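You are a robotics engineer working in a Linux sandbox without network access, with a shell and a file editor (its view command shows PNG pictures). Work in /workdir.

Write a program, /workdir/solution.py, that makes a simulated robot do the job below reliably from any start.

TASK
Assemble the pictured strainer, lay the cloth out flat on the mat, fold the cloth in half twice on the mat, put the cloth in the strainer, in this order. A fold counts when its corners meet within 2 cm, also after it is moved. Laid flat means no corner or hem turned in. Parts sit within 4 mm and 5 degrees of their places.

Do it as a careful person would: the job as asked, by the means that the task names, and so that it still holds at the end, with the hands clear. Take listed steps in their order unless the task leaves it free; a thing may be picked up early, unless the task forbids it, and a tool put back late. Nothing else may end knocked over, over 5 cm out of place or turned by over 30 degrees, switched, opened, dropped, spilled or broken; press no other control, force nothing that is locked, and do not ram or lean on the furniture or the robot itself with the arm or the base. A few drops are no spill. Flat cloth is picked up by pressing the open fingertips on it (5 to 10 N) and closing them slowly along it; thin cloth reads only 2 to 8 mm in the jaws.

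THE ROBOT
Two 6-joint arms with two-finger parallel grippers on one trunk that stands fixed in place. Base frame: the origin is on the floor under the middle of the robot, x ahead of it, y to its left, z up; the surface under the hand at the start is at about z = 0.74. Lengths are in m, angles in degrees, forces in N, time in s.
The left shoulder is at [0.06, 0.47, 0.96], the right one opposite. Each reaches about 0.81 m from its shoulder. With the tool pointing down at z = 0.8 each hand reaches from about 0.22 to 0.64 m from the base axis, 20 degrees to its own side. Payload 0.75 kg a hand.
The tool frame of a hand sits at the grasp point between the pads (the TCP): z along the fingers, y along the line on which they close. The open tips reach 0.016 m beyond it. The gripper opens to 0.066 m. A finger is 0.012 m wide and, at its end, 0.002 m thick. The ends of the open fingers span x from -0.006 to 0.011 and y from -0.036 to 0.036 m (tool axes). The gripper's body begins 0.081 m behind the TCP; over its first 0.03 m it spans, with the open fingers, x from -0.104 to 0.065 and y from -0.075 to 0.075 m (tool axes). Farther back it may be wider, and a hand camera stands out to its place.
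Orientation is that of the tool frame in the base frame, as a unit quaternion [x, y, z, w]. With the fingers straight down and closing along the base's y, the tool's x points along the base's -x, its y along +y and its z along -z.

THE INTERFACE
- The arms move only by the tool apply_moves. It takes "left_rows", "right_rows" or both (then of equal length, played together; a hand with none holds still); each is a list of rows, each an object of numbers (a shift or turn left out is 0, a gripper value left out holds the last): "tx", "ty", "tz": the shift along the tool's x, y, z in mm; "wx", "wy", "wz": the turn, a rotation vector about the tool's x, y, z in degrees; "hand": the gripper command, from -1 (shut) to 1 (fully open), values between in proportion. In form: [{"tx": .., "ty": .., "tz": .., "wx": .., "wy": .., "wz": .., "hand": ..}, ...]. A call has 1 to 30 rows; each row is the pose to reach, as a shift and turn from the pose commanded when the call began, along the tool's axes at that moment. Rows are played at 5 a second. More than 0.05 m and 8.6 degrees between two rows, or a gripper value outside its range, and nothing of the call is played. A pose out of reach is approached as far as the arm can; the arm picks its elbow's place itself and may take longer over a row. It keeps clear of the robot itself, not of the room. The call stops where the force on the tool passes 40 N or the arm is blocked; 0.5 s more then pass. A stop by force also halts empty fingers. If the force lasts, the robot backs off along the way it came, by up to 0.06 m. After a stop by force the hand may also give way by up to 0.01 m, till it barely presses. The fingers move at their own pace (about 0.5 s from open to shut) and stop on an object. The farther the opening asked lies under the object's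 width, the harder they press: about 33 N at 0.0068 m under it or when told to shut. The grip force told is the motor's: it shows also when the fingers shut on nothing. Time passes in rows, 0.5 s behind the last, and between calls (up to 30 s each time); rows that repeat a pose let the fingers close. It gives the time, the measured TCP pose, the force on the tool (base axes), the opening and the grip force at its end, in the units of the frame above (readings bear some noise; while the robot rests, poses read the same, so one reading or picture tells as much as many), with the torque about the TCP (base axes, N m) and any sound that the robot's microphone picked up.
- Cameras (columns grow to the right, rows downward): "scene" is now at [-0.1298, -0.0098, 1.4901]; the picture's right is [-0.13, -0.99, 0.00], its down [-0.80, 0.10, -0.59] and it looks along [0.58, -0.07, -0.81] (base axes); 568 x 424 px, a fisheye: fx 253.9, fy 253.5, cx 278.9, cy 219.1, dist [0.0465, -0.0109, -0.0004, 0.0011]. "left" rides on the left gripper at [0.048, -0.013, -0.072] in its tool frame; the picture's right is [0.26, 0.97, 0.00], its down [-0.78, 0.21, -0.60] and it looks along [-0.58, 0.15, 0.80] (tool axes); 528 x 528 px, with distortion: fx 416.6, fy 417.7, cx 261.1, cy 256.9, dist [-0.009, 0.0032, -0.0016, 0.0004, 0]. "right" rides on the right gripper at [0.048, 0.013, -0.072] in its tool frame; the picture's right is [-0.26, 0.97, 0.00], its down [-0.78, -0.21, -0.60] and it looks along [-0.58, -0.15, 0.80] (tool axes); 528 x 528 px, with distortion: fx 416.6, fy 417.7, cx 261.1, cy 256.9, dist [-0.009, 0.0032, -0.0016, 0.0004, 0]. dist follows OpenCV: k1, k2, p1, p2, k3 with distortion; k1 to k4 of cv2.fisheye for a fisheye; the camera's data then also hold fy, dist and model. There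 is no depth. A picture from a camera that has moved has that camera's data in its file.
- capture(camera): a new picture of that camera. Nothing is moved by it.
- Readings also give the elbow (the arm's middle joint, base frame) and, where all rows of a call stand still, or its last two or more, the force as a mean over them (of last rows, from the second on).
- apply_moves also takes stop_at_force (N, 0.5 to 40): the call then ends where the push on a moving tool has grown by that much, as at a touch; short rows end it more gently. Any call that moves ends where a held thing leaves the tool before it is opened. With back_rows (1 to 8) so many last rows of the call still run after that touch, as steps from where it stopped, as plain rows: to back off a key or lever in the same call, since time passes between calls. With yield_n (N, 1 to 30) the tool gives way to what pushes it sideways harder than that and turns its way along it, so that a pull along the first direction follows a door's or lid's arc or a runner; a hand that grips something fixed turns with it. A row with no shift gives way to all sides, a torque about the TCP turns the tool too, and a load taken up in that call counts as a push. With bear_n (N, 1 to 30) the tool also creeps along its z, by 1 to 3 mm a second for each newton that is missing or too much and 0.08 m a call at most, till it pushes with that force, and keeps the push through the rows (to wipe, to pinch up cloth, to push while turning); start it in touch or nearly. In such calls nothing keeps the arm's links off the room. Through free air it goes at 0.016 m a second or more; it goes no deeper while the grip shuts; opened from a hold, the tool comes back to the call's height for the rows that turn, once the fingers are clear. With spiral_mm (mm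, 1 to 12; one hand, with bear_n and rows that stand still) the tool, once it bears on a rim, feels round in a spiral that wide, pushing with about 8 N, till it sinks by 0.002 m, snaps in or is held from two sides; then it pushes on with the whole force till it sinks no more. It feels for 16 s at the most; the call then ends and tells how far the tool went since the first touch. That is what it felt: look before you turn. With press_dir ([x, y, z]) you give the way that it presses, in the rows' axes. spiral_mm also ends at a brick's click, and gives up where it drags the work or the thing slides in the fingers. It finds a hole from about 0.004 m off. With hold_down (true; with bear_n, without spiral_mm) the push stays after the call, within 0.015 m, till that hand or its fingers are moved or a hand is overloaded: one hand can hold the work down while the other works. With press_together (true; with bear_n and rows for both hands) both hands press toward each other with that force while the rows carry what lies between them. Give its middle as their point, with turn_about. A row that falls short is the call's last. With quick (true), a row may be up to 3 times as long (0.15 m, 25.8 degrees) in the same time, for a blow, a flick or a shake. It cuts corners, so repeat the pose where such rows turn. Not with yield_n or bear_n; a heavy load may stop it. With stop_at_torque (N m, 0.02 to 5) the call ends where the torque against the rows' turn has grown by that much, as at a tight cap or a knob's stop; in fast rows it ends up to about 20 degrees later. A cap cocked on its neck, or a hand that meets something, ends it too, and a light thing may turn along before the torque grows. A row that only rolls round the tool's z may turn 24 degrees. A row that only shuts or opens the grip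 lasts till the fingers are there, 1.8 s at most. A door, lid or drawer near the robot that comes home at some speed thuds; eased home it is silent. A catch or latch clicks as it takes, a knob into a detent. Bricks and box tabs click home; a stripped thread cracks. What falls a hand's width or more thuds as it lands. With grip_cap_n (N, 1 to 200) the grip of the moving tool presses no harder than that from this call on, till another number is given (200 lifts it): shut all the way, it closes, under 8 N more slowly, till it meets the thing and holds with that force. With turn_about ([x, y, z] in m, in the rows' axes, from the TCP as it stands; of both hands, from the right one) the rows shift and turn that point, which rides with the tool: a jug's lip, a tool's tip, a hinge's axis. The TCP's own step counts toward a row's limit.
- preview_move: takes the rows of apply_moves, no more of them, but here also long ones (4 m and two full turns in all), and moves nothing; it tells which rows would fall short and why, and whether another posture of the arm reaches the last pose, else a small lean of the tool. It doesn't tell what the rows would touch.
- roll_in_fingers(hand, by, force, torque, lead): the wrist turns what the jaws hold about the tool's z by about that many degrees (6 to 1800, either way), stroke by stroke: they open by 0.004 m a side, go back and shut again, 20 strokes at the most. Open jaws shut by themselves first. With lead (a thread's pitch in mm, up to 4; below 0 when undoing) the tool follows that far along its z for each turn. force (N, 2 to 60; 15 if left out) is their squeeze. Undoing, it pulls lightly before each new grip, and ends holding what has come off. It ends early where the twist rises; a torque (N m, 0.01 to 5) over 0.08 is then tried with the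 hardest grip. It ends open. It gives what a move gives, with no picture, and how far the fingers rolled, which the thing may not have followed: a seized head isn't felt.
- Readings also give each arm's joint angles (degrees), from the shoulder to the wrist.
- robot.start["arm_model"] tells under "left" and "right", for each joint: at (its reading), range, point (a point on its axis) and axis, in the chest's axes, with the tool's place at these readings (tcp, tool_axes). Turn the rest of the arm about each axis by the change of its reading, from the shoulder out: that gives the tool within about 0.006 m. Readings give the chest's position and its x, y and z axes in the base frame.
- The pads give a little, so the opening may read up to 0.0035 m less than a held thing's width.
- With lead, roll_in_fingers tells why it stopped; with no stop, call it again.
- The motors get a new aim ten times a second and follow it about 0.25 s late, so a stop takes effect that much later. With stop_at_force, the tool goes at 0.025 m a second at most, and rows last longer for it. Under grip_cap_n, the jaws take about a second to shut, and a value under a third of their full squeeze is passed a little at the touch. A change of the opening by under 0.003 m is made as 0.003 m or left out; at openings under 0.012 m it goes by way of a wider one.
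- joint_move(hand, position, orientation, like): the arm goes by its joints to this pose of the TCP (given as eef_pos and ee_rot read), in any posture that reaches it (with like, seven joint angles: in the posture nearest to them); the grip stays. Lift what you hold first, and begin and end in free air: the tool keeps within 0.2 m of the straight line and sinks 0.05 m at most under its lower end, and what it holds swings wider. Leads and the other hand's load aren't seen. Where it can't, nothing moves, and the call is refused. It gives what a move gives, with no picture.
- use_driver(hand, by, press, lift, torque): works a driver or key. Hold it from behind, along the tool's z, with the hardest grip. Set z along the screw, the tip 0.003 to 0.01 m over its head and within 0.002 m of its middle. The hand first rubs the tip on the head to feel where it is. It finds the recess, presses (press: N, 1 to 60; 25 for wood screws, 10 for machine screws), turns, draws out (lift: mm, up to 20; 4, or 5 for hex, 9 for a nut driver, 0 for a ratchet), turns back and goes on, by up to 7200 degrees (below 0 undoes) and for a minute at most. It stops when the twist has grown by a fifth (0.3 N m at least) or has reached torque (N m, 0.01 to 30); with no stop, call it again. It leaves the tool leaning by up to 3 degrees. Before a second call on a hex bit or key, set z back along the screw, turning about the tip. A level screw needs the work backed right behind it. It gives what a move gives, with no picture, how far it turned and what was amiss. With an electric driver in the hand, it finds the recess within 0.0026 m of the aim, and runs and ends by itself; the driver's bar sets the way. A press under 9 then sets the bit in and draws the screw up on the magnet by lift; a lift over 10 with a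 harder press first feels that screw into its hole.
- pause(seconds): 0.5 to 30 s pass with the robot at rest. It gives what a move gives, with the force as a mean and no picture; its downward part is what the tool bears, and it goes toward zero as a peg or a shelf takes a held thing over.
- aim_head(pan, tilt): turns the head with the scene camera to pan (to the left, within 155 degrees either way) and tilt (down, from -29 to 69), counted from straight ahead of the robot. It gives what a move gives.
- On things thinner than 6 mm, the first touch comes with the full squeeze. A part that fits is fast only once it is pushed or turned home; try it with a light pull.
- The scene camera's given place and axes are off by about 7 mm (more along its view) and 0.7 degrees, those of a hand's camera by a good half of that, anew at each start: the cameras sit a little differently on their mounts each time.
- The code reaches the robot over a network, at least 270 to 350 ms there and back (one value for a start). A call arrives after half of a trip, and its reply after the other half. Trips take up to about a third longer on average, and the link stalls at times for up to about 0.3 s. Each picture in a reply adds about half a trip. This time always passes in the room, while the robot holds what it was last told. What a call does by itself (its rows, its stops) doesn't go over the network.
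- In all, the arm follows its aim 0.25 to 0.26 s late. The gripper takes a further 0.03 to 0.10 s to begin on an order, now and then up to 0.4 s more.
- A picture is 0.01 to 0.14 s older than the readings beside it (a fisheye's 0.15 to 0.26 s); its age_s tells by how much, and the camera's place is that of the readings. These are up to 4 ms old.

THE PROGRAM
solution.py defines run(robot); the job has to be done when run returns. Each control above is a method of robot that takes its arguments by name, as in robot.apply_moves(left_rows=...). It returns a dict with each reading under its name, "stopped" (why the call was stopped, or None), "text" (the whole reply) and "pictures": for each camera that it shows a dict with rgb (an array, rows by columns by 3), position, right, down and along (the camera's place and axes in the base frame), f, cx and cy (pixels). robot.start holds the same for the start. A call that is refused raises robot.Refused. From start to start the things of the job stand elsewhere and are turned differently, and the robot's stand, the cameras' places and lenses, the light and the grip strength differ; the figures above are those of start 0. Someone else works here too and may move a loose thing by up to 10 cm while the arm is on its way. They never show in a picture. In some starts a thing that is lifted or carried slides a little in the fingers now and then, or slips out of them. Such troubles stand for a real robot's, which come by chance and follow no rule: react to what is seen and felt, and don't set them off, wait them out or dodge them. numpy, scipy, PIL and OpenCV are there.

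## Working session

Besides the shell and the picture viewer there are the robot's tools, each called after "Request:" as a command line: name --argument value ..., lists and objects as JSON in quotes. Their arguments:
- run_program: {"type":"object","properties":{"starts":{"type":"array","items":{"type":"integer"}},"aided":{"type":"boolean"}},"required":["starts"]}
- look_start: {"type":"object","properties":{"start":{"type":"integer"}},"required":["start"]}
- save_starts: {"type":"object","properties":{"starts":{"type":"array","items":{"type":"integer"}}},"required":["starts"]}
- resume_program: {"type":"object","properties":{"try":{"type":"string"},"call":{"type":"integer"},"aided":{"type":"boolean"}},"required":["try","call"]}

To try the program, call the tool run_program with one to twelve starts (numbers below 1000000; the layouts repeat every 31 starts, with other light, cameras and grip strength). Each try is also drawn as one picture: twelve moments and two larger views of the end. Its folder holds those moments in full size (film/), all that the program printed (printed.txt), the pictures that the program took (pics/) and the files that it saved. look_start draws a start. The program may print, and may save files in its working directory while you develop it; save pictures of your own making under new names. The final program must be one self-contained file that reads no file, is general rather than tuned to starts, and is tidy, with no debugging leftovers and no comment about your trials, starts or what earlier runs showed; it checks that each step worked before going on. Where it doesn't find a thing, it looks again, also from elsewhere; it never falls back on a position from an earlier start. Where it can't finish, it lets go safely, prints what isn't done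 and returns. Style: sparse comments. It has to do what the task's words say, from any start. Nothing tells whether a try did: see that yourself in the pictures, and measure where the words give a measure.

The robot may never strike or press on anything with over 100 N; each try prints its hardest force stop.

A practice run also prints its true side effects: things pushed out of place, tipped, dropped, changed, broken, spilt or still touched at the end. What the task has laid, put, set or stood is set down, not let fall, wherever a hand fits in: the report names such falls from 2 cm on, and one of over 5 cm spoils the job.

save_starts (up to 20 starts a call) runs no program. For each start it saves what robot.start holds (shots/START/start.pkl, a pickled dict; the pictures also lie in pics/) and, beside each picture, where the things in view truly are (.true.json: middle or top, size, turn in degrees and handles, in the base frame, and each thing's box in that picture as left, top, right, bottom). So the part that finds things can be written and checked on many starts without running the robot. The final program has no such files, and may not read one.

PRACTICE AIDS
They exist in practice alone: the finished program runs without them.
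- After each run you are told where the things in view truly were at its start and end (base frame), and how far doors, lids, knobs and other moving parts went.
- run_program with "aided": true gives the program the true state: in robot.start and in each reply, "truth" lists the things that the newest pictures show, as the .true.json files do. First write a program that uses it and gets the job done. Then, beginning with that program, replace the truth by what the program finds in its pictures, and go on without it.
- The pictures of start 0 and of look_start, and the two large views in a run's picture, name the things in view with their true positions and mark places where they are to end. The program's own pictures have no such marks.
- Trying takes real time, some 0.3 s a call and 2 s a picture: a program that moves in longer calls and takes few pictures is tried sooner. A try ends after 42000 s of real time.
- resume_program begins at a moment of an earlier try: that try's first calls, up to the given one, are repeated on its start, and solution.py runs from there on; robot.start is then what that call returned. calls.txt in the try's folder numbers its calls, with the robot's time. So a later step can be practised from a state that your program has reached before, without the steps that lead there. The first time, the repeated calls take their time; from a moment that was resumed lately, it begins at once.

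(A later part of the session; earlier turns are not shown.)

```bash
cd /workdir && cat src/70_cloth.py
```

```text
# ---------------------------------------------------------------- handling the cloth

PRESS = 6.0
EMPTY = 0.0007
FIRM = 0.0014
LEANS = np.array([np.zeros(3)] + [toward(way) * size for size in range(4, 62, 4) for way in range(0, 360, 30)])
# The open fingertips close along a heading and meet at the spot, while the hand slides that way by so much.
# Slack is how far the heading may be changed; another try is made so much farther along it.
# With edge, it is the lower corner of a leaning fingertip that comes to the spot.
Pinch = collections.namedtuple('Pinch', 'spot closing opening slide scoop slack creep press edge gap lean', defaults=(0, 0, 0, 0, PRESS, 0, 0, 0))


def upright(T):
    """A tool's lean, as a rotation vector in degrees, and its orientation without it."""
    lean = unit(np.cross(T[:3, 2], UP)) * np.degrees(np.arccos(min(1, -T[2, 2])))
    return lean, turn(-np.radians(lean)) @ T[:3, :3]


def pairings(options):
    """Choices of one (cost, poses...) for each arm in which the arms keep apart: their costs and first poses, cheapest first."""
    for choice in sorted(itertools.product(*options.values()), key=lambda c: sum(option[0] for option in c)):
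        poses = {arm: option[1] for arm, option in zip(options, choice)}
        if len(choice) == 1 or (all(hand_gap(A, B) > 0.011 for A, B in zip(choice[0][1:], choice[1][1:]))
                                and arm_gap({arm: arm.reach(T, margin=-3) for arm, T in poses.items()}) > 0.008):
            yield sum(option[0] for option in choice), poses


def together(options):
    return next(pairings(options), (np.inf, None))


class Handling:
    """Looking at, pinching, carrying and releasing cloth with one hand or both."""

    def __init__(self, rig, mat, sieve):
        self.rig, self.mat, self.sieve = rig, mat, sieve
        self.middle = mat[:3, 3]
        self.tilt = dict.fromkeys(rig.arms, 0)
        dish = sieve @ inverse(SIEVE_SEAT)
        self.obstacles = [(DISH, dish), (SIEVE, sieve)] + [(RAIL, dish @ seat) for seat in RAIL_SEATS]

    def ground(self, p):
        if square_distance(self.sieve, p) < 0.101:
            return self.sieve[2, 3] + MESH_HEIGHT
        return MAT_TOP if square_distance(self.mat, p) < MAT_HALF else TABLE

    def crowding(self, T):
        """A cost for a hand close to the strainer, the table or what stands behind the mat; infinite if too close."""
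        body = apply(T, HAND.points)
        low = body[body[:, 2] < 0.85]
        room = body[body[:, 0] > 0.22, 2].min(initial=1) - MAT_TOP + 0.005
        if len(low):
            room = min([room] + [shape.distance(S, low) for shape, S in self.obstacles])
        behind = body[body[:, 1] < self.middle[1] + 0.3] - self.middle
        beyond = (behind[:, 0] - MAT_HALF - 0.15 * behind[:, 2]).max(initial=0)
        return np.inf if room < 0.003 else 100 * (max(0, 0.012 - room) + beyond)

    # ------------------------------------------------------------ looking

    def viewpoints(self, arm, centre, radius, shares=(1, 0.6, 0.2)):
        """Costs and poses from which the hand camera sees a circle on the table, steeply and whole."""
        marks = centre + np.array([toward(way) * radius * size for way in range(0, 360, 30) for size in (0.6, 1)])
        found = []
        for share, lean, row in itertools.product(shares, range(-18, 31, 6), (-0.2, -0.1, 0)):
            T = arm.viewpoint(centre, tool_down(arm.bearing(centre) * share + 70 * min(share, 0), lean), 0.12 + 1.7 * radius, row)
            if T[2, 3] > SAFE_HEIGHT + 0.05 and arm.reach(T, margin=4) is not None:
                own = apply(inverse(T @ arm.mount), marks)
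                seen = View.sample(~arm.fingers, own[:, :2] / own[:, 2:] * arm.lens[0] + arm.lens[1])
                found.append((lean / 20 + 10 * (1 - seen.mean()) + self.crowding(T), T))
        return sorted(found, key=lambda option: option[0])[:20]

    def look(self, centre, radius=0.19):
        """Two pictures of the cloth's place: one from each free hand, or both from the hand that gets there."""
        centre = at(centre, self.ground(centre))
        options = {arm: self.viewpoints(arm, centre, radius) for arm in self.rig.arms if arm not in self.rig.holding}
        options = {arm: found for arm, found in options.items() if found}
        if len(options) == 2 and abs(centre[1]) < 0.2 and together(options)[1]:
            self.rig.go(together(options)[1])
            return Sight([self.rig.look(arm) for arm in options], centre)
        views = []
        for arm in sorted(options, key=lambda arm: options[arm][0][0] - arm.side * centre[1] * 10)[:1]:
            for found in (options[arm], [] if self.rig.holding else self.viewpoints(arm, centre, radius, (-arm.side, arm.side * 0.01 - 0.8))):
                for _, T in found[:1]:
                    self.rig.go({arm: T})
                    views.append(self.rig.look(arm))
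        if not views:
            raise Failed('no hand camera gets to see the cloth')
        return Sight(views, centre)

    def find(self, guess=None, radius=0.19):
        """A sight of the whole cloth."""
        def places():
            if guess is not None:
                yield guess
            self.rig.park()
            yield from cloth_places(self.rig.look())
            yield from (self.middle + [dx, dy, 0] for dx, dy in ((0.08, 0.33), (0, 0), (-0.05, -0.325), (0, 0.55)))

        for place in places():
            with contextlib.suppress(Failed):
                sight = self.look(place, radius)
                if sight.found and not sight.whole:
                    sight = self.look(sight.middle, 0.22)
                if sight.found:
                    return sight
        raise Failed('the cloth was not found')

    # ------------------------------------------------------------ planning

    def grips(self, arm, pinch, flip):
        """Costs and tool poses for the pinch, with the hand camera on one side of the closing line."""
        found = []
        for swerve, lean in itertools.product(np.arange(-pinch.slack, pinch.slack + 1, 15), [pinch.lean] if pinch.lean else range(-44, 45, 4)):
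            closing = pinch.closing + swerve
            R = turn(np.cross(toward(closing), UP) * np.radians(pinch.scoop)) @ tool_down(closing + flip, lean)
            height = self.ground(pinch.spot) + 0.006 * abs(R[2, 0]) + pinch.opening / 2 * abs(R[2, 1])
            aside = R[:, 0] * np.clip(R[2, 0] / 0.2, -1, 1) * 0.005 * pinch.edge
            end = pose(at(pinch.spot + aside, height) - R[:, 2] * TIP, R)
            T = shifted(end, -toward(pinch.closing) * pinch.slide)
            if all(arm.reach(S, margin=2) is not None for S in (T, backed(T, 0.016 if pinch.lean else 0.05), end)):
                cost = abs(swerve) / 15 + abs(lean) / 20 + abs(wrap(closing + flip - arm.bearing(pinch.spot))) / 120 + self.crowding(T)
                found += [(cost, T, end)] * bool(cost < np.inf and self.crowding(end) < np.inf)
        return found

    def holds(self, arm, point, before, swing, lean):
        """Costs and poses with the fingertips at point that follow the pose before, turned by swing and leaned as wanted."""
        tilt = turn([0, -np.radians(self.tilt[arm]), 0])
        leaned, R = upright(before @ pose(np.zeros(3), tilt.T))
        roll = arm.reach(before, margin=-3)[5]
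        twists = (0, 9, -9) if abs(roll) > 2.6 else (0,)
        costs = norm(LEANS - lean) / 10 + (norm(LEANS - leaned) / 12) ** 2
        for i, twist in itertools.product(np.argsort(costs), twists):
            S = turn(np.radians(LEANS[i])) @ spin(swing + twist) @ R @ tilt
            T = pose(point - S[:, 2] * TIP, S)
            joints = arm.reach(T, margin=2)
            if joints is not None and abs(joints[5] - roll) < 2.8 and self.crowding(T) < 2:
                yield costs[i] + abs(twist) / 10, T, nudged(before, difference(T, before) / 2)

    def plan(self, poses, routes, turns=None, lean=0):
        """Cost and poses that take the fingertips through the routes, turning them about the vertical by so many degrees."""
        begin = {arm: arm.reach(T, margin=-3) for arm, T in poses.items()}
        if any(q is None for q in begin.values()):
            return np.inf, None
        total, legs = 0, []
        for i in range(len(next(iter(routes.values())))):
            for count in (1, 20, 90):
                cost, leg = together({arm: list(itertools.islice(self.holds(
                    arm, np.array(routes[arm][i], float), T, np.diff(turns[arm], prepend=0)[i] if turns else 0, lean), count))
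                    for arm, T in poses.items()})
                if leg:
                    break
            else:
                dbg('no leg', i, [routes[arm][i] for arm in routes]) if os.environ.get('LEGS') else None  # DBG
                return np.inf, None
            total, poses, legs = total + cost, leg, legs + [leg]
        try:
            self.rig.lines({arm: [leg[arm] for leg in legs] for arm in poses}, 0.03, begin)
        except Failed:
            return np.inf, None
        return total / len(legs), legs

    def choose(self, pinches, routes=None, turns=None):
        """The cost and the poses of the best way to make the pinches and then follow the routes."""
        options = {(arm, flip): self.grips(arm, pinch, flip) for arm, pinch in pinches.items() for flip in (90, -90)}
        best = np.inf, None
        for flips in itertools.product((90, -90), repeat=len(pinches)):
            for cost, poses in itertools.islice(pairings({arm: options[arm, flip] for arm, flip in zip(pinches, flips)}), 0, 12, 4):
                if cost < best[0] and self.way_up(poses):
                    cost += self.plan(poses, routes, turns)[0] if routes else 0
                    best = min(best, (cost, poses), key=lambda b: b[0])
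                    if cost < np.inf:
                        break
        return best

    # ------------------------------------------------------------ touching

    def way_up(self, poses, sweep=np.zeros(3)):
        """Routes that take the hands from these poses, after a level sweep, up to a safe height."""
        routes = {}
        for arm, T in poses.items():
            p, back = tips(T) + sweep, at(-T[:3, 2], 0) * (not self.tilt[arm])
            routes[arm] = [p, p + back * 0.02 + UP * 0.035, at(p + back * 0.06, max(SAFE_HEIGHT, p[2] + 0.06))][0 if sweep.any() else 1:]
        legs = self.plan(poses, routes)[1]
        return legs and {arm: [leg[arm] for leg in legs] for arm in poses}

    def pinch(self, pinches, poses, least=FIRM, tries=3, most=FULL_OPEN):
        """Come down on the cloth and pinch it; a hand that gets too little tries again, wider. True if every hand holds some.

        A pleat that reads thicker than most is low and blunt, and its inner layers would slip out: it is gathered once more.
        """
        rig, arms = self.rig, list(poses)
        if len(arms) + len(rig.holding) == 1:
            rig.park(rig.other(arms[0]))
        above = self.way_up(poses)
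        rig.go({arm: above[arm][-1] for arm in arms}, {arm: pinches[arm].opening for arm in arms})
        rig.follow({arm: [above[arm][0], backed(T, 0.016)] for arm, T in poses.items()}, 0.025)
        rig.holding += arms
        for left in reversed(range(tries)):
            if rig.stopped or not self.gather(pinches, poses):
                return False
            if max(arm.width for arm in arms) > most:
                wider, most = -0.012, FULL_OPEN
            else:
                wider, arms = 0.012, [arm for arm in arms if arm.width < least]
            if not arms or not left:
                break
            pinches = {arm: pinches[arm]._replace(spot=pinches[arm].spot + toward(pinches[arm].closing) * pinches[arm].creep,
                                                  opening=min(pinches[arm].opening + wider, FULL_OPEN)) for arm in arms}
            poses = {arm: shifted(poses[arm], toward(pinches[arm].closing) * pinches[arm].creep) for arm in arms}
            rig.follow({arm: [shifted(arm.tool(arm.goal), UP * 0.004)] for arm in arms}, widths=dict.fromkeys(arms, 0.02))
            rig.follow({arm: [backed(T, 0.016)] for arm, T in poses.items()}, 0.008, widths={arm: pinches[arm].opening for arm in arms})
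        return self.has_cloth()

    def smooth(self, strokes, height):
        """Stroke outward over a corner with each shut hand, at that height, press it down and draw it on by the stroke's slide."""
        rig, poses = self.rig, self.choose(strokes)[1]
        begin = poses and {arm: shifted(T, UP * height - toward(strokes[arm].closing) * 0.03) for arm, T in poses.items()}
        above = begin and self.way_up(begin)
        dbg('smooth', bool(above), [(arm.name, s.slide) for arm, s in strokes.items()])  # DBG
        if not above:
            return False
        if len(poses) == 1:
            rig.park(rig.other(*poses))
        rig.go({arm: above[arm][-1] for arm in poses}, 0.0)
        rig.follow({arm: [above[arm][0], T] for arm, T in begin.items()}, 0.02)
        rig.follow({arm: [shifted(T, UP * height)] for arm, T in poses.items()}, 0.008)
        dbg_cloth('skimmed', self); dbg([mm(tips(arm.tool()) - strokes[arm].spot) for arm in poses])  # DBG
        self.gather(strokes, poses)
        dbg_cloth('drawn', self)  # DBG
        self.withdraw(list(poses))
        dbg_cloth('smoothed', self)  # DBG
        return True

    def gather(self, pinches, poses):
        """Press the open fingertips down and close them slowly."""
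        rig, arms = self.rig, list(poses)
        rig.settle(arms, 0.002, 1, 2)
        if not rig.follow({arm: [shifted(T, -UP * 0.001)] for arm, T in poses.items()}, 0.006):
            return False
        rig.play({arm: [arm.goal] * 2 for arm in arms}, None, {arm: np.outer([0.5, 1], -pinches[arm].press * UP) for arm in arms})
        dbg('pressed', [(arm.name, mm(difference(arm.tool(), T)), last_force(arm), np.round(T[:3, 0], 1), int(norm(upright(T)[0]))) for arm, T in poses.items()])  # DBG
        shares = np.linspace(0, 1, 6)[1:]
        slides = {arm: at(toward(pinches[arm].closing) * pinches[arm].slide, -pinches[arm].opening / 2 * abs(T[2, 1])) for arm, T in poses.items()}
        routes = {arm: [shifted(T, slides[arm] * s) for s in shares] for arm, T in poses.items()}
        done = rig.play(rig.lines(routes, 0.05), {arm: pinches[arm].opening * (1 - shares) + pinches[arm].gap * shares for arm in arms},
                        {arm: -pinches[arm].press * UP for arm in arms})
        dbg('pinched', [(arm.name, arm.width, mm(difference(arm.tool(), routes[arm][-1]))[:3]) for arm in arms], [round(pinches[arm].opening * 1000) for arm in arms])  # DBG
        return done

    def has_cloth(self):
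        return not self.rig.stopped and all(arm.width > EMPTY for arm in self.rig.holding)

    def held_at(self):
        return {arm: tips(arm.tool(arm.goal)) for arm in self.rig.holding}

    def carry(self, routes, turns=None, step=0.025, lean=0):
        """Take the fingertips through the routes. True if the cloth is still held at the end."""
        legs = self.plan({arm: arm.tool(arm.goal) for arm in routes}, routes, turns, lean)[1]
        if legs is None:
            raise Failed('the hands do not reach the cloth\'s place')
        self.rig.follow({arm: [leg[arm] for leg in legs] for arm in routes}, step)
        return self.has_cloth()

    def release(self, way=np.zeros(3), opening=0.03, sweep=0.0, lift=0.0):
        """Open while the hands move along way, which unrolls the pinched hem, and rise."""
        rig = self.rig
        arms, rig.holding = rig.holding, []
        shares = np.linspace(0, 1, 4)[1:]
        poses = {arm: arm.tool(arm.goal) for arm in arms}
        legs = self.plan(poses, {arm: [tips(T) + way * opening / 2 + UP * lift] for arm, T in poses.items()})[1] or [poses]
        routes = {arm: [nudged(T, difference(legs[0][arm], T) * s) for s in shares] for arm, T in poses.items()}
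        paths = rig.lines(routes, 0.05)
        rig.play(paths, {arm: np.linspace(0, opening, len(path) + 1)[1:] for arm, path in paths.items()})
        dbg_cloth('opened', self, DBG.get('pairs'))  # DBG
        self.withdraw(arms, way * sweep)

    def withdraw(self, arms, sweep=np.zeros(3)):
        poses = {arm: arm.tool(arm.goal) for arm in arms}
        straight = {arm: [shifted(T, UP * 0.1)] for arm, T in poses.items()}
        self.rig.follow(self.way_up(poses, sweep) or self.way_up(poses) or straight, 0.018)

    def put_down(self):
        """Lower whatever the hands still hold, and let go."""
        points = self.held_at()
        with contextlib.suppress(Failed):
            if max(p[2] for p in points.values()) > MAT_TOP + 0.03:
                low = {arm: np.clip(at(p, 0), self.middle + [-0.12, -0.12, 0.02], self.middle + [0.1, 0.35, 0.02]) for arm, p in points.items()}
                self.carry({arm: [at(low[arm], p[2]), low[arm]] for arm, p in points.items()})
        self.release()
```

```bash
cd /workdir && cat src/75_steps.py
```

```text
# ---------------------------------------------------------------- spreading, folding and stowing the cloth

VARIANT = dict(hem=0, hem_release='low', near=1, margin=0.002, two_opening=0.044, hem_opening=0.04, touch=0.005, two_release='sweep', bias=0.001, stow='tip', stow_opening=0.055, spring=0.007, way=-135)  # DBG
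RELEASES = dict(leave=(0, dict(opening=0.04, sweep=0.0)), sweep=(30, dict(opening=0.016, sweep=0.028, lift=0.005)), wide=(0, dict(opening=0.06)), plain=(0, dict(opening=0.03)), back=(-25, dict(opening=0.03)), ahead=(30, dict(opening=0.03)), low=(0, dict(opening=0.04, lift=-0.007)))  # DBG
# Where the fingertips meet, along the hem and inward from a corner, and their opening (mm).
STYLES = [(14, 11, 32), (14, 16, 40)]
PLEAT = 0.015
AWAY = toward(0)


def landing(end, way, length, drag=0.04):
    """A way for the fingertips that lays hanging cloth down so that it trails behind them."""
    s = np.linspace(0, 1, 8)[:, None]
    path = end - way * (length + drag) * (1 - s) + UP * (length - 0.004) * (1 - 0.25 * s - 0.75 * s ** 2.5)
    return [path[0] + UP * 0.03, *path]


def part(routes, first, end=None):
    return {arm: route[first:end] for arm, route in routes.items()}


class Laundry(Handling):
    def __init__(self, rig, mat, sieve):
        super().__init__(rig, mat, sieve)
        # The flat cloth's place: on the mat, and as far as it allows in both arms' reach.
        self.place = self.middle + [-0.025, np.clip(-0.4 * self.middle[1], -0.025, 0.01), 0]
        # For the second fold both hands meet on the strip, one behind the other; the far one needs it on its own side.
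        self.side = 1 if self.middle[1] > -0.02 else -1
        self.strip = self.middle + [-0.026, self.side * 0.042 - self.middle[1], 0]
        self.strip[1] = np.clip(self.strip[1], self.middle[1] - 0.03, self.middle[1] + 0.028)

    def on_mat(self, points, margin=0.0):
        return square_distance(self.mat, points).max() < MAT_HALF - margin

    def over_edge(self, end, length, low):
        """A landing that draws the hanging cloth up over the table's near edge, which unrolls its hem."""
        marks = (0.02, length + 0.04), (-0.08, length + 0.025), (-0.08, low), (0.01, low)
        return [at([self.middle[0] - MAT_HALF + x, end[1]], TABLE + z) for x, z in marks] + [end]

    def lay(self, routes, way, style):
        """Follow the routes down to the mat and let go there."""
        lean, options = RELEASES[style]
        if not self.carry(routes, step=0.018, lean=np.cross(-way, UP) * lean):
            return False
        dbg_cloth('laid', self, DBG.get('pairs')); dbg([(arm.name, int(norm(upright(arm.tool())[0])), mm(tips(arm.tool()) - routes[arm][-1])) for arm in routes], dbg_widths(self))  # DBG
        self.release(way * ('sweep' in options), **options)
        return True

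    # ------------------------------------------------------------ spreading

    def take_corner(self, sight, skip):
        """Pinch a corner of the outline, with the left hand if it gets there. Returns the arm that holds it."""
        corners = sight.corners[skip:] + sight.corners[:skip]
        for arm, corner in itertools.product(self.rig.arms, corners):
            pinches = {arm: Pinch(corner.place + corner.inward * 0.015, heading(corner.inward) + 90, 0.042, slack=45)}
            cost, poses = self.choose(pinches)
            if cost < 8:
                dbg('CORNER', arm.name, corner.place, corner.doubt, 'off', dbg_off(self, corner.place), cost)  # DBG
                return arm if self.pinch(pinches, poses, tries=2) else None
        raise Failed('no corner of the cloth is in reach')

    def hang(self, arm, point, roll):
        """Lift the held cloth clear of the table and bring it to point, with the wrist at that angle."""
        T = arm.tool(arm.goal)
        here, inward = tips(T), unit(at(point - tips(T), 0))
        swing = arm.bearing(point) + roll - arm.bearing(here) - wrap(heading(-upright(T)[1][:, 0]) - arm.bearing(here))
        self.rig.park(self.rig.other(arm))
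        return self.carry({arm: [here + inward * 0.03 + UP * 0.11, at(here + inward * 0.11, 1.09), point]}, {arm: np.array([0, 0.6, 1]) * swing})

    def second_pinches(self, sight, held):
        """Costs and pinches for the right hand: on a corner next to the held one, or on a hem by the farthest."""
        farthest = norm(sight.outline - held).max()
        for corner in sight.corners:
            distance = norm(corner.place - held)
            if distance > max(farthest - 0.015, SIDE):
                for hem in sight.legs(corner):
                    length = min(norm(hem - corner.place), 0.11)
                    spot = corner.place + unit(hem - corner.place) * max(length - 0.02, 0.02)
                    inward = sight.inward(spot, 0.015)
                    yield (corner.doubt + abs(corner.angle - 90) / 30 + 3 - 30 * length,
                           Pinch(spot + inward * 0.011, heading(inward), 0.032, slack=30, creep=0.006))
            elif distance > 0.19:
                yield 2 * corner.doubt - 1, self.corner_pinch(corner, unit(held - corner.place))[0]

    def trail(self):
        """The left hand draws the hanging cloth down along the mat. Returns the right hand's pinch on it."""
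        rig, start = self.rig, np.array([0.42, min(self.middle[1], -0.01), 1.13])
        end = at(start + [0, 0.36, 0], MAT_TOP + 0.02)
        for roll, limit in ((-30, 4), (60, 5), (15, np.inf)):
            if not self.hang(rig.left, start, roll):
                return None
            rig.rest(1)
            if not self.carry({rig.left: [start + [0, 0.02, -0.04], end]}, step=0.02):
                return None
            sight = self.look(end - [0.02, 0.26, 0], 0.17)
            dbg_cloth('kite', self)  # DBG
            for cost, pinch in sorted(self.second_pinches(sight, end), key=lambda option: option[0]) if sight.found else []:
                dbg('tip', cost, pinch.spot[:2], 'off', dbg_off(self, pinch.spot), norm(pinch.spot - end))  # DBG
                poses = cost < limit and self.choose({rig.right: pinch})[1]
                if poses:
                    return {rig.right: pinch}, poses
                if cost > limit:
                    break
        return None

    def open_out(self, sight, skip):
        """Hang the cloth from a corner, take it with the other hand as well, and lay it out."""
        rig, arm = self.rig, self.take_corner(sight, skip)
        if arm is rig.right:
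            if self.hang(arm, np.array([0.36, self.middle[1] - 0.06, 1.1]), 0):
                self.carry({arm: [at([0.34, 0.13], MAT_TOP + 0.02)]}, step=0.02)
            return False
        second = arm and self.trail()
        if not second or not self.pinch(*second, tries=2):
            return False
        points = self.held_at()
        width = norm(points[rig.left] - points[rig.right]) - 0.01
        return self.through({arm: p + UP * 0.05 for arm, p in points.items()}) and self.lay_out(self.stretch(width), 0.02, False, 'sweep')

    def line(self, middle, width):
        return {arm: middle + [0, arm.side * width / 2, 0] for arm in self.rig.arms}

    def through(self, *stages, step=0.025):
        return self.carry({arm: [stage[arm] for stage in stages] for arm in stages[0]}, step=step)

    def stretch(self, width):
        """Part the hands over the mat till the cloth just holds them back; returns how far apart they are then, or None if it is lost."""
        rig, high, lags = self.rig, at([0.45, self.place[1] + 0.015], 1.01), []
        for wanted in np.arange(width - 0.012, 0.4, 0.012):
            if not self.through(self.line(high, wanted), step=0.025):
                return None
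            width = tips(rig.left.tool())[1] - tips(rig.right.tool())[1]
            dbg('stretching', wanted, width, dbg_widths(self))  # DBG
            lags.append(wanted - width)
            if len(lags) > 2 and lags[-1] > min(np.min(lags[1:]), 0.003) + 0.0045:
                break
        dbg('stretched', 0.0, width, dbg_widths(self)); dbg_cloth('taut', self)  # DBG
        return width - 0.002

    def laying_path(self, width, gathered, away):
        length = min(SIDE - gathered, SIDE ** 2 / (width + 0.025))
        end = self.place + [0, max(0, self.middle[1] - 0.145 + width / 2 - self.place[1]), 0.008]
        ahead = AWAY * (SIDE / 2 - gathered)
        return self.over_edge(end + ahead, SIDE - gathered, SIDE - gathered - 0.035) if away else landing(end - ahead, -AWAY, length)

    def lay_out(self, width, gathered, away, style):
        """Lay the cloth that hangs between the hands down, away from the robot or toward it."""
        if width is None:
            return False
        first, *path = [self.line(p, width) for p in self.laying_path(width, gathered, away)]
        if not self.through(first):
            return False
        self.rig.rest(0.8)
        dbg_cloth('curtain', self); dbg(dbg_widths(self))  # DBG
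        return self.lay({arm: [stage[arm] for stage in path] for arm in self.rig.arms}, AWAY if away else -AWAY, style)

    @staticmethod
    def corner_pinch(corner, along, straight=False):
        """A pinch across that hem of the corner which runs most nearly along the given way; also the hem's direction."""
        inset, depth, opening = np.array(STYLES[VARIANT['hem']]) / 1000
        side = np.sign(np.cross(along, corner.inward)[2]) or 1
        hem = along if straight else spin(-45 * side) @ corner.inward
        inward = spin(90 * side) @ hem
        return Pinch(corner.place + hem * inset + inward * depth, heading(inward), opening, slack=45, creep=0.006), hem

    def pair_job(self, sight, a, b):
        """Pinches at the corners a (left hand) and b, and the way from there to the mat."""
        rig, along, straight = self.rig, unit(b.place - a.place), sight.off_hem(a, b) < 0.04
        inset, depth, opening = np.array(STYLES[VARIANT['hem']]) / 1000
        (left, left_hem), (right, right_hem) = self.corner_pinch(a, along, straight), self.corner_pinch(b, -along, straight)
        pinches, middle, apart = {rig.left: left, rig.right: right}, (left.spot + right.spot) / 2, left.spot - right.spot
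        swing, width = wrap(90 - heading(apart)), np.clip(norm(b.place - a.place), 0.262, 0.272) - 2 * inset + 0.003
        inward = unit(sight.points.mean(0) - middle)
        near = (spin(swing) @ inward)[0] > 0
        away = not near or VARIANT['near']
        path = self.laying_path(width, depth + opening / 2, away)
        lifts = [middle + inward * 0.01 + UP * 0.04, at(middle + inward * 0.04, 0.87), at(middle * 0.6 + path[0] * 0.4, 0.96),
                 at(middle * 0.3 + path[0] * 0.7, 1.02)]
        shares = np.array([0, 0, 0.5] + [1] * (len(path) + 1))
        slack = max(min(norm(apart), width) - 0.017, 0.15)
        widths = [norm(apart) - 0.004] + [slack] * 3 + [width] * len(path)
        routes = {arm: [p + spin(swing * s) @ unit(apart) * arm.side * w / 2 for p, s, w in zip(lifts + path, shares, widths)] for arm in rig.arms}
        turns = {arm: (swing + wrap(heading(-apart) - heading(hem))) * shares for arm, hem in zip(rig.arms, (left_hem, -right_hem))}
        cost, poses = self.choose(pinches, routes, turns)
        return cost + abs(swing) / 60 + 3 * near, pinches, poses, routes, turns, width if straight else None, slack, away, near

    def lay_by_corners(self, sight, pairs):
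        """Lift the cloth by two corners and lay it on the mat."""
        best = np.inf,
        for doubt, a, b in pairs:
            for pair in ((a, b), (b, a)):
                if doubt + 1 < best[0] and pair[0].place[1] > pair[1].place[1] - 0.08:
                    job = self.pair_job(sight, *pair)
                    dbg('hem', doubt, job[0], [dbg_off(self, c.place) for c in pair], [dbg_ids(self, c.place)[0] for c in pair], job[5] is not None)  # DBG
                    best = min(best, (doubt + job[0] / 3,) + job[1:], key=lambda b: b[0])
        if best[0] == np.inf:
            raise Failed('no two corners of the cloth are in reach')
        _, pinches, poses, routes, turns, width, slack, away, near = best
        dbg('chosen', 'near' if near else 'far', 'away' if away else 'toward')  # DBG
        if not (self.pinch(pinches, poses) and self.carry(part(routes, 0, 1)) and self.carry(part(routes, 1, 4), part(turns, 1, 4))):
            return False
        _, depth, opening = np.array(STYLES[VARIANT['hem']]) / 1000
        return self.lay_out(width or self.stretch(slack + 0.01), depth + opening / 2, away, 'plain' if near else VARIANT['hem_release'])

    def lies_flat(self, sight):
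        if sight.area < 0.93:
            return False
        corners, sides, stray = sight.rectangle()
        dbg('flat?', sight.area, mm(sides[:3]), mm(sides[3:]), stray, [dbg_off(self, p) for p in corners], corners.mean(0) - self.place, heading(corners[3] + corners[2] - corners[0] - corners[1]))  # DBG
        return sides.min() > 0.256 and stray < 0.012 and self.on_mat(corners, -0.008)

    def spread(self, sight=None):
        """Lay the cloth flat on the mat; returns the sight of it."""
        pair_tries = misses = 0
        for _ in range(14):
            sight = sight or self.find()
            DBG['pairs'] = None; dbg_cloth('STATE', self); dbg_time()  # DBG
            if self.lies_flat(sight) and False or dbg_flat(self):
                return sight
            pairs = [pair for pair in sight.pairs() if pair[0] < (9 if sight.area > 0.7 else 7)][:3]
            by_pair = pairs and sight.area > 0.33 and abs(sight.middle[1]) < 0.25 and pair_tries < (6 if sight.area > 0.7 else 2)
            try:
                if by_pair:
                    pair_tries += 1
                    VARIANT.update(hem=(pair_tries - 1) // 2 % 2); dbg('HEM', VARIANT['hem'], VARIANT['hem_release'])  # DBG
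                    done = self.lay_by_corners(sight, pairs)
                else:
                    pair_tries = 0
                    done = self.open_out(sight, misses % 3)
                    misses = 0 if done else misses + 1
            except Failed as trouble:
                dbg('TROUBLE', trouble)  # DBG
                pair_tries, done = 6 if by_pair else 0, False
            dbg('STEP', 'hem' if by_pair else 'corner', done, dbg_widths(self))  # DBG
            if self.rig.holding:
                self.put_down()
            sight = self.find(self.place if done else sight.middle)
        raise Failed('the cloth could not be laid flat')

    # ------------------------------------------------------------ folding

    def hang_job(self, pinches, path, way, swing=0.0):
        """Cost, poses, routes and turns for lifting the pinched cloth and laying it along the path."""
        middle = np.mean([pinch.spot for pinch in pinches.values()], 0)
        lifts = [middle + UP * 0.04, *np.linspace(at(middle, path[0][2]), path[0], 4)]
        shares = np.array([0, 0, 1 / 3, 2 / 3] + [1] * len(path))
        routes = {arm: [p + spin(swing * s) @ (pinch.spot - middle) for p, s in zip(lifts + path[1:], shares)] for arm, pinch in pinches.items()}
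        turns = dict.fromkeys(pinches, swing * shares)
        cost, poses = self.choose(pinches, routes, turns)
        return cost + abs(swing) / 90, pinches, poses, routes, turns, way

    def fold(self, job, release, **firmness):
        cost, pinches, poses, routes, turns, way = job
        if cost == np.inf:
            raise Failed('the hands do not reach across the cloth')
        dbg('fold plan', cost, [(arm.name, p.spot[:2], int(turns[arm][-1])) for arm, p in pinches.items()], heading(way))  # DBG
        crease = np.mean([p.spot for p in pinches.values()], 0); DBG['pairs'] = dbg_pairs(self, crease, list(pinches.values())[0].closing)  # DBG
        if not self.pinch(pinches, poses, **firmness):
            return False
        dbg_cloth('gathered', self, DBG['pairs'])  # DBG
        if not (self.carry(part(routes, 0, 2), step=0.018) and self.carry(part(routes, 2, 5), part(turns, 2, 5), step=0.018)):
            return False
        self.rig.rest(0.8)
        dbg_cloth('lifted', self, DBG['pairs']); dbg(dbg_widths(self), [tips(arm.tool()) for arm in pinches]); self.rig.look()  # DBG
        return self.lay(part(routes, 5), way, release)

    def halve(self, pinches, length, release):
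        """Lift the cloth by a pleat in each hand, so that both halves hang, and lay it down with the fold away from the robot."""
        along = pinches[self.rig.left].spot - pinches[self.rig.right].spot
        path = self.over_edge(self.folded + AWAY * (SIDE / 4 - PLEAT) + UP * 0.009, SIDE / 2 - PLEAT, length)
        return self.fold(self.hang_job(pinches, path, AWAY, wrap(90 - heading(along))), release)

    def fold_once(self, sight):
        """The upper half is left a little shorter, so that the second fold can be lifted by the lower layer."""
        quad = sight.rectangle()[0]
        ends = (quad[0] + quad[3]) / 2, (quad[1] + quad[2]) / 2
        along = unit(ends[0] - ends[1])
        self.folded = self.strip
        return self.halve({arm: Pinch(end - along * arm.side * 0.025 + spin(90) @ along * VARIANT['margin'], heading(along) + 90, 0.04)
                           for arm, end in zip(self.rig.arms, ends)}, 0.085, 'sweep')

    def fold_again(self, sight):
        quad = sight.quad()
        self.folded = at([self.strip[0], max(0.01, self.middle[1] - 0.08)], MAT_TOP)
        hem, crease = (quad[0] + quad[1]) / 2, (quad[2] + quad[3]) / 2
        across = unit(crease - hem)
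        bias = spin(90 * self.side) @ across * VARIANT['bias']
        pinches = [Pinch(crease - across * 0.017 + bias, heading(across) + 90, VARIANT['two_opening']),
                   Pinch(hem + across * VARIANT['touch'] + bias, heading(across) + 90, VARIANT['hem_opening'], edge=1)]
        return self.halve(dict(zip(self.rig.arms, pinches[::self.side])), 0.075, VARIANT['two_release'])

    def square_up(self, sight, corners):
        """Press the corners of a diagonal down, and stretch it if it is the shorter one."""
        quad = sight.quad()
        lengths = norm(quad[:2] - quad[2:])
        near, far = sight.rectangle()[0][[corners, corners + 2]]
        short = (lengths[1 - corners] - lengths[corners]) / 2
        pull, outward = short + VARIANT['spring'] if short > 0.003 else 0, unit(near - far)
        dbg('diagonal', corners, short, pull)  # DBG
        strokes = [Pinch(near + outward * (pull - 0.016), heading(outward), 0, pull, slack=90, press=4),
                   Pinch(far + outward * 0.016, heading(-outward), 0, slack=90, press=5)]
        return self.smooth(dict(zip(self.rig.arms, strokes[::-1] if corners else strokes)), 0.008)

    def pat(self, sight):
        """Press the stack of corners down."""
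        quad = sight.quad()
        corner = quad[1 if self.side > 0 else 0]
        outward = unit(corner - quad.mean(0))
        return self.smooth({self.rig.right: Pinch(corner - outward * 0.022, heading(outward), 0, slack=90, press=5)}, 0.012)

    # ------------------------------------------------------------ stowing

    def stow(self, sight, place, corner):
        """Take the folded cloth by its closed corner, and lay it into the sieve."""
        quad, way, opening = sight.quad(), toward(VARIANT['way']), VARIANT['stow_opening']
        outward = unit(quad[corner] - quad.mean(0))
        reach = 0.095
        if VARIANT['stow'] == 'mid':  # DBG
            outward = unit((quad[corner] + quad[VARIANT['other']]) / 2 - quad.mean(0)); reach = 0.067  # DBG
        edge = quad.mean(0) + outward * ((sight.outline - quad.mean(0)) @ outward).max()
        inset = opening - 0.01
        pinch = Pinch(edge - outward * inset, heading(-outward), opening, slide=opening / 2, scoop=6)
        first, *path = landing(place + way * (reach - inset) + UP * 0.009, way, 2 * reach - inset)
        dbg('stow', place)  # DBG
        arm = self.rig.left if outward[1] > 0 and place[2] < 0.76 else self.rig.right
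        job = self.hang_job({arm: pinch}, [first + UP * 0.025] + path, way, wrap(heading(way) - heading(outward)))
        return self.fold(job, 'leave', least=0.003)
```

```bash
cd /workdir && cat src/60_cloth_vision.py exp/two.py exp/e9.py
```

```text
# ---------------------------------------------------------------- seeing the cloth

SIDE = 0.27
STRIPE = 0.035
Corner = collections.namedtuple('Corner', 'place inward angle doubt index')


def stripes(view):
    return ramp(view.red, 0.2, 0.5) * ramp(view.blue, -0.36, -0.26) * ~view.dark


def linen(view):
    """How much each pixel looks like the cloth. Paper is told from it by being a little bluer."""
    pale = ramp(view.blue, -0.34, -0.25) * ramp(view.red, -0.07, -0.01) * ramp(view.blue, 0.03, -0.02) * ~view.dark
    plain = (pale > 0.9) & (view.red < 0.1)
    striped = plain & (blur(stripes(view), 3) > 0.02)
    if striped.sum() < 30:
        return pale
    paper = plain & (blur((view.blue - np.median(view.blue[striped]) - 0.036) * plain, 2.5) > 0)
    paper = cv2.morphologyEx(np.uint8(paper), cv2.MORPH_OPEN, disc(2))
    count, labels, stats, _ = cv2.connectedComponentsWithStats(paper)
    sheets = np.isin(labels, np.flatnonzero(stats[:, cv2.CC_STAT_AREA] > 500)) & (paper > 0)
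    return pale * (1 - cv2.dilate(np.uint8(sheets), disc(3)))


def cloth_places(view):
    """Where the scene camera shows bright, faintly striped patches on the table, the likeliest first."""
    plan = Plan([0.51, 0, TABLE + 0.015], 0.28, 0.67, 0.003)
    pale, red, light, seen = plan.map(view, linen(view), view.red, view.light)
    patch = cv2.morphologyEx(np.uint8((pale > 0.5) & (light > np.median(light[seen]) + 0.1)), cv2.MORPH_OPEN, disc(3))
    count, labels, _, middles = cv2.connectedComponentsWithStats(patch)
    lines = ramp(red - cv2.morphologyEx(red, cv2.MORPH_OPEN, disc(3)), 0.03, 0.1) * cv2.erode(patch, disc(2))
    weights = np.bincount(labels.ravel(), lines.ravel(), count)
    return [plan.place(middles[i, ::-1]) for i in np.argsort(-weights)[:2] if weights[i] > 3]


def line_through(points):
    """A point on the line that fits the points, and its direction."""
    line = cv2.fitLine(np.float32(points[:, :2] * 1000), cv2.DIST_HUBER, 2, 0.01, 0.001).ravel().astype(float)
    return at(line[2:] / 1000, points[0, 2]), at(line[:2], 0)


def crossing(a, b):
    return a[0] + a[1] * np.linalg.lstsq(np.c_[a[1], -b[1]], b[0] - a[0], rcond=None)[0][0]


class Sight:
    """The cloth's footprint as the views show it."""

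    def __init__(self, views, centre, half=0.3, step=0.001):
        self.views = views
        for view in views:
            hands = cv2.morphologyEx(np.uint8(view.dark), cv2.MORPH_OPEN, disc(6))
            view.hidden = view.hidden | (cv2.dilate(hands, disc(8)) > 0)
        self.plan = plan = Plan(centre + UP * 0.001, half, half, step)
        mask = (blur(hull(plan, views, linen), 1) > 0.5).astype(np.uint8)
        mask = cv2.morphologyEx(cv2.morphologyEx(mask, cv2.MORPH_OPEN, disc(0.002 / step)), cv2.MORPH_CLOSE, disc(0.003 / step))
        self.maps = [plan.map(view, stripes(view), view.light) for view in views]
        self.red, seen = np.max([(red * seen, seen) for red, _, seen in self.maps], 0)
        count, labels = cv2.connectedComponents(mask)
        weights = np.bincount(labels.ravel(), self.red.ravel() * mask.ravel(), count)
        mask = np.uint8((labels == np.argmax(weights)) & (mask > 0))
        contours = cv2.findContours(mask, cv2.RETR_EXTERNAL, cv2.CHAIN_APPROX_NONE)[0]
        self.mask = cv2.drawContours(mask, contours, -1, 1, -1) > 0
        self.outline = plan.place(contours[0][:, 0, ::-1]) if contours else np.zeros((0, 3))
        self.points = plan.points[self.mask]
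        self.area = self.mask.sum() * (step / SIDE) ** 2
        self.found = self.area > 0.06 and weights.max() * step ** 2 > 5e-5
        self.middle = (self.points.min(0) + self.points.max(0)) / 2 if self.found else centre
        self.seen = cv2.erode(np.uint8(seen), disc(3), borderValue=0)
        self.whole = self.found and plan.read(self.seen, self.outline).mean() > 0.995
        dbg_sight(self)  # DBG

    def inward(self, p, radius=0.03):
        near = self.points[norm(self.points[:, :2] - p[:2]) < radius]
        return unit(at(near.mean(0) - p, 0))

    def gap(self, p):
        return norm(self.outline[:, :2] - p[:2]).min()

    def walk(self, start, steps):
        return self.outline[(start + np.asarray(steps)) % len(self.outline)]

    def shading(self, p):
        """How unevenly the cloth round p is lit: little where it lies flat."""
        near = (norm(self.plan.points[..., :2] - p[:2]) < 0.022) & (cv2.erode(np.uint8(self.mask), disc(1)) > 0)
        samples = [light[near & seen & (red < 0.05)] for red, light, seen in self.maps]
        return np.mean([sample.std() for sample in samples if len(sample) > 40] or [0.1])

    def unlike_corner(self, place, inward):
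        """How poorly the stripes near place match those of the cloth's corners, which have one beside either hem."""
        along = np.arange(0.006, 0.034, 0.002)[:, None]
        misfits = []
        for u, v in itertools.permutations([spin(45) @ inward, spin(-45) @ inward]):
            stripe = max(self.plan.read(self.red, place + u * along + v * (gap + slope * (along - 0.006))).mean()
                         - abs(gap - STRIPE) / 0.04 - 0.7 * abs(slope)
                         for gap in STRIPE + np.linspace(-0.01, 0.01, 11) for slope in np.linspace(-0.3, 0.3, 7))
            margin = self.plan.read(self.red, place + u * along + v * np.arange(0.003, 0.022, 0.002)[:, None, None]).mean()
            misfits.append(1.8 * (1 - max(stripe, 0)) + 15 * min(margin, 0.1))
        return min(misfits)

    def corners(self):
        """The convex corners of the outline, those most like a corner of flat cloth first."""
        out, reach = self.outline, 22
        back, ahead = unit(np.roll(out, reach, 0) - out), unit(np.roll(out, -reach, 0) - out)
        sharpness = np.where(self.plan.read(self.mask, out + unit(back + ahead) * 0.006) > 0.5, (back * ahead).sum(1), -1)
        found = []
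        for i in np.flatnonzero((sharpness >= maximum_filter1d(sharpness, 2 * reach, mode='wrap')) & (sharpness > -0.7)):
            legs = [self.walk(i, way * np.arange(6, 34)) for way in (1, -1)]
            lines = [line_through(leg) for leg in legs]
            ways = [way * np.sign(way @ (leg[-1] - leg[0])) for (_, way), leg in zip(lines, legs)]
            angle, place = np.degrees(np.arccos(np.clip(ways[0] @ ways[1], -1, 1))), crossing(*lines)
            blunt, inward = min(self.gap(place), 0.015), unit(ways[0] + ways[1])
            place = place if blunt < 0.005 else out[i]
            doubt = (max(angle - 90, 0) / 29 + blunt / 0.03 + min(self.shading(out[i]), 0.1) / 0.042 + self.unlike_corner(place, inward)
                     + 3 * (self.plan.read(self.seen, place[None])[0] < 0.5))
            found.append(Corner(place, inward, angle, doubt, i))
        return sorted(found, key=lambda corner: corner.doubt)

    def legs(self, corner):
        """The points up to which the outline runs straight from the corner, both ways."""
        for way in (1, -1):
            walk = self.walk(corner.index, way * np.arange(130))
            bows = [np.abs(np.cross(walk[:n] - corner.place, unit(walk[n] - corner.place))[:, 2]).max() for n in range(20, 130)]
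            yield walk[19 + np.argmax(np.r_[bows, 1] > 0.005)]

    def off_hem(self, a, b):
        """How far the outline between two corners is from being a straight edge as long as the cloth's side."""
        count = wrap(b.index - a.index, len(self.outline))
        edge = self.walk(a.index, np.arange(abs(count) + 1, dtype=int) * int(np.sign(count)))
        bow = np.abs(np.cross(edge - a.place, unit(b.place - a.place))[:, 2]).max()
        return abs(norm(b.place - a.place) - SIDE) + bow

    def pairs(self):
        """Pairs of corners that may be neighbouring corners of the cloth, with their doubts, the likeliest first."""
        found = [(a.doubt + b.doubt + min(self.off_hem(a, b) / 0.02, 2), a, b) for a, b in itertools.combinations(self.corners, 2)
                 if 0.14 < norm(a.place - b.place) < SIDE + 0.025]
        return sorted(found, key=lambda pair: pair[0])

    def quad(self):
        """The crossings of four straight lines along the outline: near left, near right, far right and far left."""
        box = np.array([at(p, self.plan.z) for p in cv2.boxPoints(cv2.minAreaRect(np.float32(self.outline[:, :2])))])
        for band in (0.03, 0.012, 0.008):
            lines = []
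            for a, b in zip(box, np.roll(box, -1, 0)):
                along, across = ((self.outline - a) @ np.c_[unit(b - a), np.cross(unit(b - a), UP)]).T
                near = self.outline[(np.abs(across) < band) & (np.abs(along - norm(b - a) / 2) < 0.42 * norm(b - a))]
                lines.append(line_through(np.r_[near, [a, b]]))
            box = np.array([crossing(lines[i - 1], lines[i]) for i in range(4)])
        return np.array(sorted(box, key=lambda p: (heading(p - box.mean(0)) - 90) % 360))

    def rectangle(self):
        """The quad's corners as the outline has them, its side lengths, and how far the outline strays from it."""
        quad = self.quad()
        ends = list(zip(quad, np.roll(quad, -1, 0)))
        marks = np.concatenate([np.linspace(a, b, 60) for a, b in ends])
        distances = norm(marks[:, None, :2] - self.outline[None, :, :2])
        stray = max(distances.min(0).max(), distances.min(1).max())
        places = [corner.place for corner in self.corners]
        corners = np.array([min(places + [p], key=lambda q: norm(q - p) or 0.012) for p in quad])
        return corners, np.array([norm(b - a) for a, b in ends]), stray


def probe(work, tag, arm):
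    dbg_cloth(tag, work, DBG['pairs']); dbg(dbg_widths(work), [mm(tips(a.tool()) - [0, 0, MAT_TOP]) for a in work.rig.arms])
    work.rig.look(arm)


def fold_again(self, sight):
    rig, style = self.rig, VARIANT['two']
    quad = sight.quad()
    hem, crease = (quad[0] + quad[1]) / 2, (quad[2] + quad[3]) / 2
    across = unit(crease - hem)
    far, near = rig.arms[::self.side]
    closing = heading(across) + 90
    self.folded = at([0.39, self.middle[1] + 0.02 if self.side > 0 else 0.0], MAT_TOP)
    pinches = {far: Pinch(crease - across * 0.017, closing, 0.06 if style == 'A' else 0.04),
               near: Pinch(hem + across * (0.009 if style == 'A' else 0.014), closing, 0.066, edge=1, gap=0.026, lean=42)}
    self.tilt[near] = 42
    try:
        hold = dict(A=(0.03, 0.033), B=(0.02, 0.053), D=(0.02, 0.02))[style]
        extra = hold[1] - hold[0]
        swing = wrap(90 - heading(pinches[rig.left].spot - pinches[rig.right].spot))
        path = self.over_edge(self.folded + AWAY * (SIDE / 4 - hold[0]) + UP * 0.009, SIDE / 2 - hold[0], 0.075)
        if style == 'D':
            cost, poses = self.choose(pinches)
        else:
            middle = np.mean([pinch.spot for pinch in pinches.values()], 0)
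            lifts = [middle + UP * (0.025 + extra), *np.linspace(at(middle, path[0][2]), path[0], 4)]
            shares = np.array([0, 0, 1 / 3, 2 / 3] + [1] * len(path))
            routes = {arm: [p + spin(swing * s) @ (pinch.spot - middle) for p, s in zip(lifts + path[1:], shares)] for arm, pinch in pinches.items()}
            routes[near] = [p - UP * extra for p in routes[near][:-1]] + [routes[near][-1] - AWAY * extra]
            turns = dict.fromkeys(pinches, swing * shares)
            cost, poses = self.choose(pinches, routes, turns)
        dbg('two', style, cost)
        if poses is None:
            raise Failed('no plan')
        DBG['pairs'] = dbg_pairs(self, (hem + crease) / 2, closing)
        dbg_cloth('before', self, DBG['pairs'])
        if not self.pinch(pinches, poses, tries=1):
            return False
        probe(self, 'pass1', near)
        push, risen = {near: -PRESS * UP}, 0

        def close(begin, end, rise):
            shares = np.linspace(0, 1, 4)[1:]
            T = far.tool(far.goal)
            low = shifted(poses[far], UP * rise)
            rig.play({near: [near.goal] * 3, far: [far.reach(nudged(T, difference(low, T) * s), far.goal, 0) for s in shares]},
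                     {near: begin + (end - begin) * shares}, push)

        if style == 'A':
            close(0.026, 0, 0)
        elif style == 'B':
            rig.move(near, shifted(poses[near], UP * 0.006))
            rig.grip([near], 0.066)
            rig.move(near, shifted(poses[near], -UP * 0.001), step=0.004)
            rig.play({near: [near.goal] * 2}, None, {near: np.outer([0.5, 1], -PRESS * UP)})
            close(0.066, 0.026, 0.02)
            probe(self, 'pass2', near)
            close(0.026, 0, 0.033)
        else:
            close(0.026, 0.014, 0.006)
            probe(self, 'seeded', near)
            rig.move(near, shifted(poses[near], UP * 0.006), width=0.022)
            self.carry({far: [tips(poses[far]) + UP * 0.03]}, step=0.012)
            probe(self, 'raised', near)
            rig.move(near, shifted(poses[near], UP * 0.02 - across * 0.03), shifted(poses[near], UP * 0.13 - across * 0.03), width=0.04)
            rig.holding.remove(near)
            self.tilt[near] = 0
            rig.park(near)
            spot = pinches[far].spot
            path = self.over_edge(self.folded + AWAY * 0.07 + UP * 0.009, 0.175, 0.13)
            self.carry({far: [spot + UP * 0.06 - across * 0.01, spot + UP * 0.13 - across * 0.04, at(spot - across * 0.06, path[0][2])]}, step=0.018)
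            dbg_cloth('hung', self, DBG['pairs']); rig.look()
            self.carry({far: [path[0]]}, {far: np.array([swing])}, step=0.018)
            rig.rest(0.8)
            dbg_cloth('lifted', self, DBG['pairs']); dbg(dbg_widths(self)); rig.look()
            return self.lay({far: path[1:]}, AWAY, 'sweep')
        probe(self, 'gathered', near)
        if not self.carry(part(routes, 0, 2), step=0.018):
            return False
        probe(self, 'hung', near)
        if not self.carry(part(routes, 2, 5), part(turns, 2, 5), step=0.018):
            return False
        rig.rest(0.8)
        dbg_cloth('lifted', self, DBG['pairs']); dbg(dbg_widths(self)); rig.look()
        if not self.carry(part(routes, 5), step=0.018, lean=np.cross(-AWAY, UP) * VARIANT['two_lean']):
            return False
        probe(self, 'laid', near)
        self.release(AWAY, opening=0.018, sweep=0.028, lift=0.005)
        return True
    finally:
        if rig.holding:
            self.put_down()
        self.tilt[near] = 0


Laundry.fold_again = fold_again
VARIANT.update(two='B', two_lean=20)


def clear_sieve(rig, mat):
    work = Assembly(rig, mat)
    for _ in range(2):
        t = truth('strain sieve')[0]
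        sieve = pose(at(apply(mat, np.array(t['top']) - truth('mat')[0]['top']), TABLE), spin(wrap(t['yaw'], 90)))
        held = work.take_sieve(rig.left, sieve, 180)
        if held is not None:
            place = pose([0.37, 0.545, TABLE], sieve[:3, :3])
            rig.move(rig.left, *(T @ inverse(held) for T in (shifted(sieve, UP * 0.01), shifted(place, UP * 0.01), place)), step=0.03)
            work.let_go(rig.left, 0.026)
            return
        rig.look(rig.left)


def cloth_trials(robot, rig, mat, sieve, s, limit):
    work = Laundry(rig, mat, sieve)
    sight = None
    DBG.update(limit=limit, hems=s)

    def attempt(step, *a):
        if DBG['t'] > limit + 230:
            raise Overtime
        try:
            done = step(sight, *a)
        except Failed as e:
            dbg('TROUBLE', e); done = False
        if rig.holding:
            work.put_down()
        return done

    def report(tag, done, radius):
        sight = work.find(work.folded, radius if done else 0.19)
        q, sides, stray = sight.rectangle()
        dbg_cloth(tag, work, DBG['pairs'] or []); dbg('shape', done, sight.area, np.round(sides * 1000), stray)
        return sight

    for t in range(6):
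        k = s + 5 * t
        VARIANT.update(variant(k))
        dbg('VARIANT', s, t, VARIANT)
        sight = work.spread(sight)
        dbg_cloth('FLAT', work)
        for n in range(4):
            quad = sight.quad()
            lengths = norm(quad[:2] - quad[2:])
            if n and abs(lengths[0] - lengths[1]) < 0.006:
                break
            for corners in np.argsort(-lengths)[1 if n else 0:]:
                attempt(work.square_up, corners)
            sight = work.find(sight.middle)
            dbg_cloth('SQUARED', work); work.lies_flat(sight)
        done = attempt(work.fold_once)
        sight = report('FOLD1', done, 0.17)
        if done and sight.area < 0.62:
            done = attempt(work.fold_again)
            sight = report('FOLD2', done, 0.14)
            if done and sight.area < 0.36:
                for n in range(1):
                    c, quad = true_corners(mat), sight.quad()
                    if norm(c[:, None] - c[None]).max() > 0.06 or not done:
                        break
                    corner = (np.argmin(norm(quad - c.mean(0))) + 2) % 4
                    VARIANT.update(stow='tip', stow_opening=(0.055, 0.042, 0.066)[(k + n) % 3], way=45 * work.side)
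                    dbg('STOW', VARIANT['stow'], VARIANT['stow_opening'], VARIANT['way'])
                    work.folded = at([0.4, mat[1, 3] + 0.04 * work.side], MAT_TOP)
                    done = attempt(work.stow, work.folded, corner)
                    sight = report('MOVED', done, 0.14)


def variant(k):
    return dict(two='BBADBADBABDA'[k % 12])


def run(robot):
    rig, mat, sieve = restore(robot)
    try:
        rig.take(robot.aim_head(pan=0, tilt=45))
        rig.park()
        clear_sieve(rig, mat)
        cloth_trials(robot, rig, mat, sieve, which(robot), LIMIT)
    except Overtime:
        dbg('OVERTIME')
    except Exception as e:
        dbg('FAILED', e, traceback.format_exc()); print('FAILED', e)


LIMIT = 400
```

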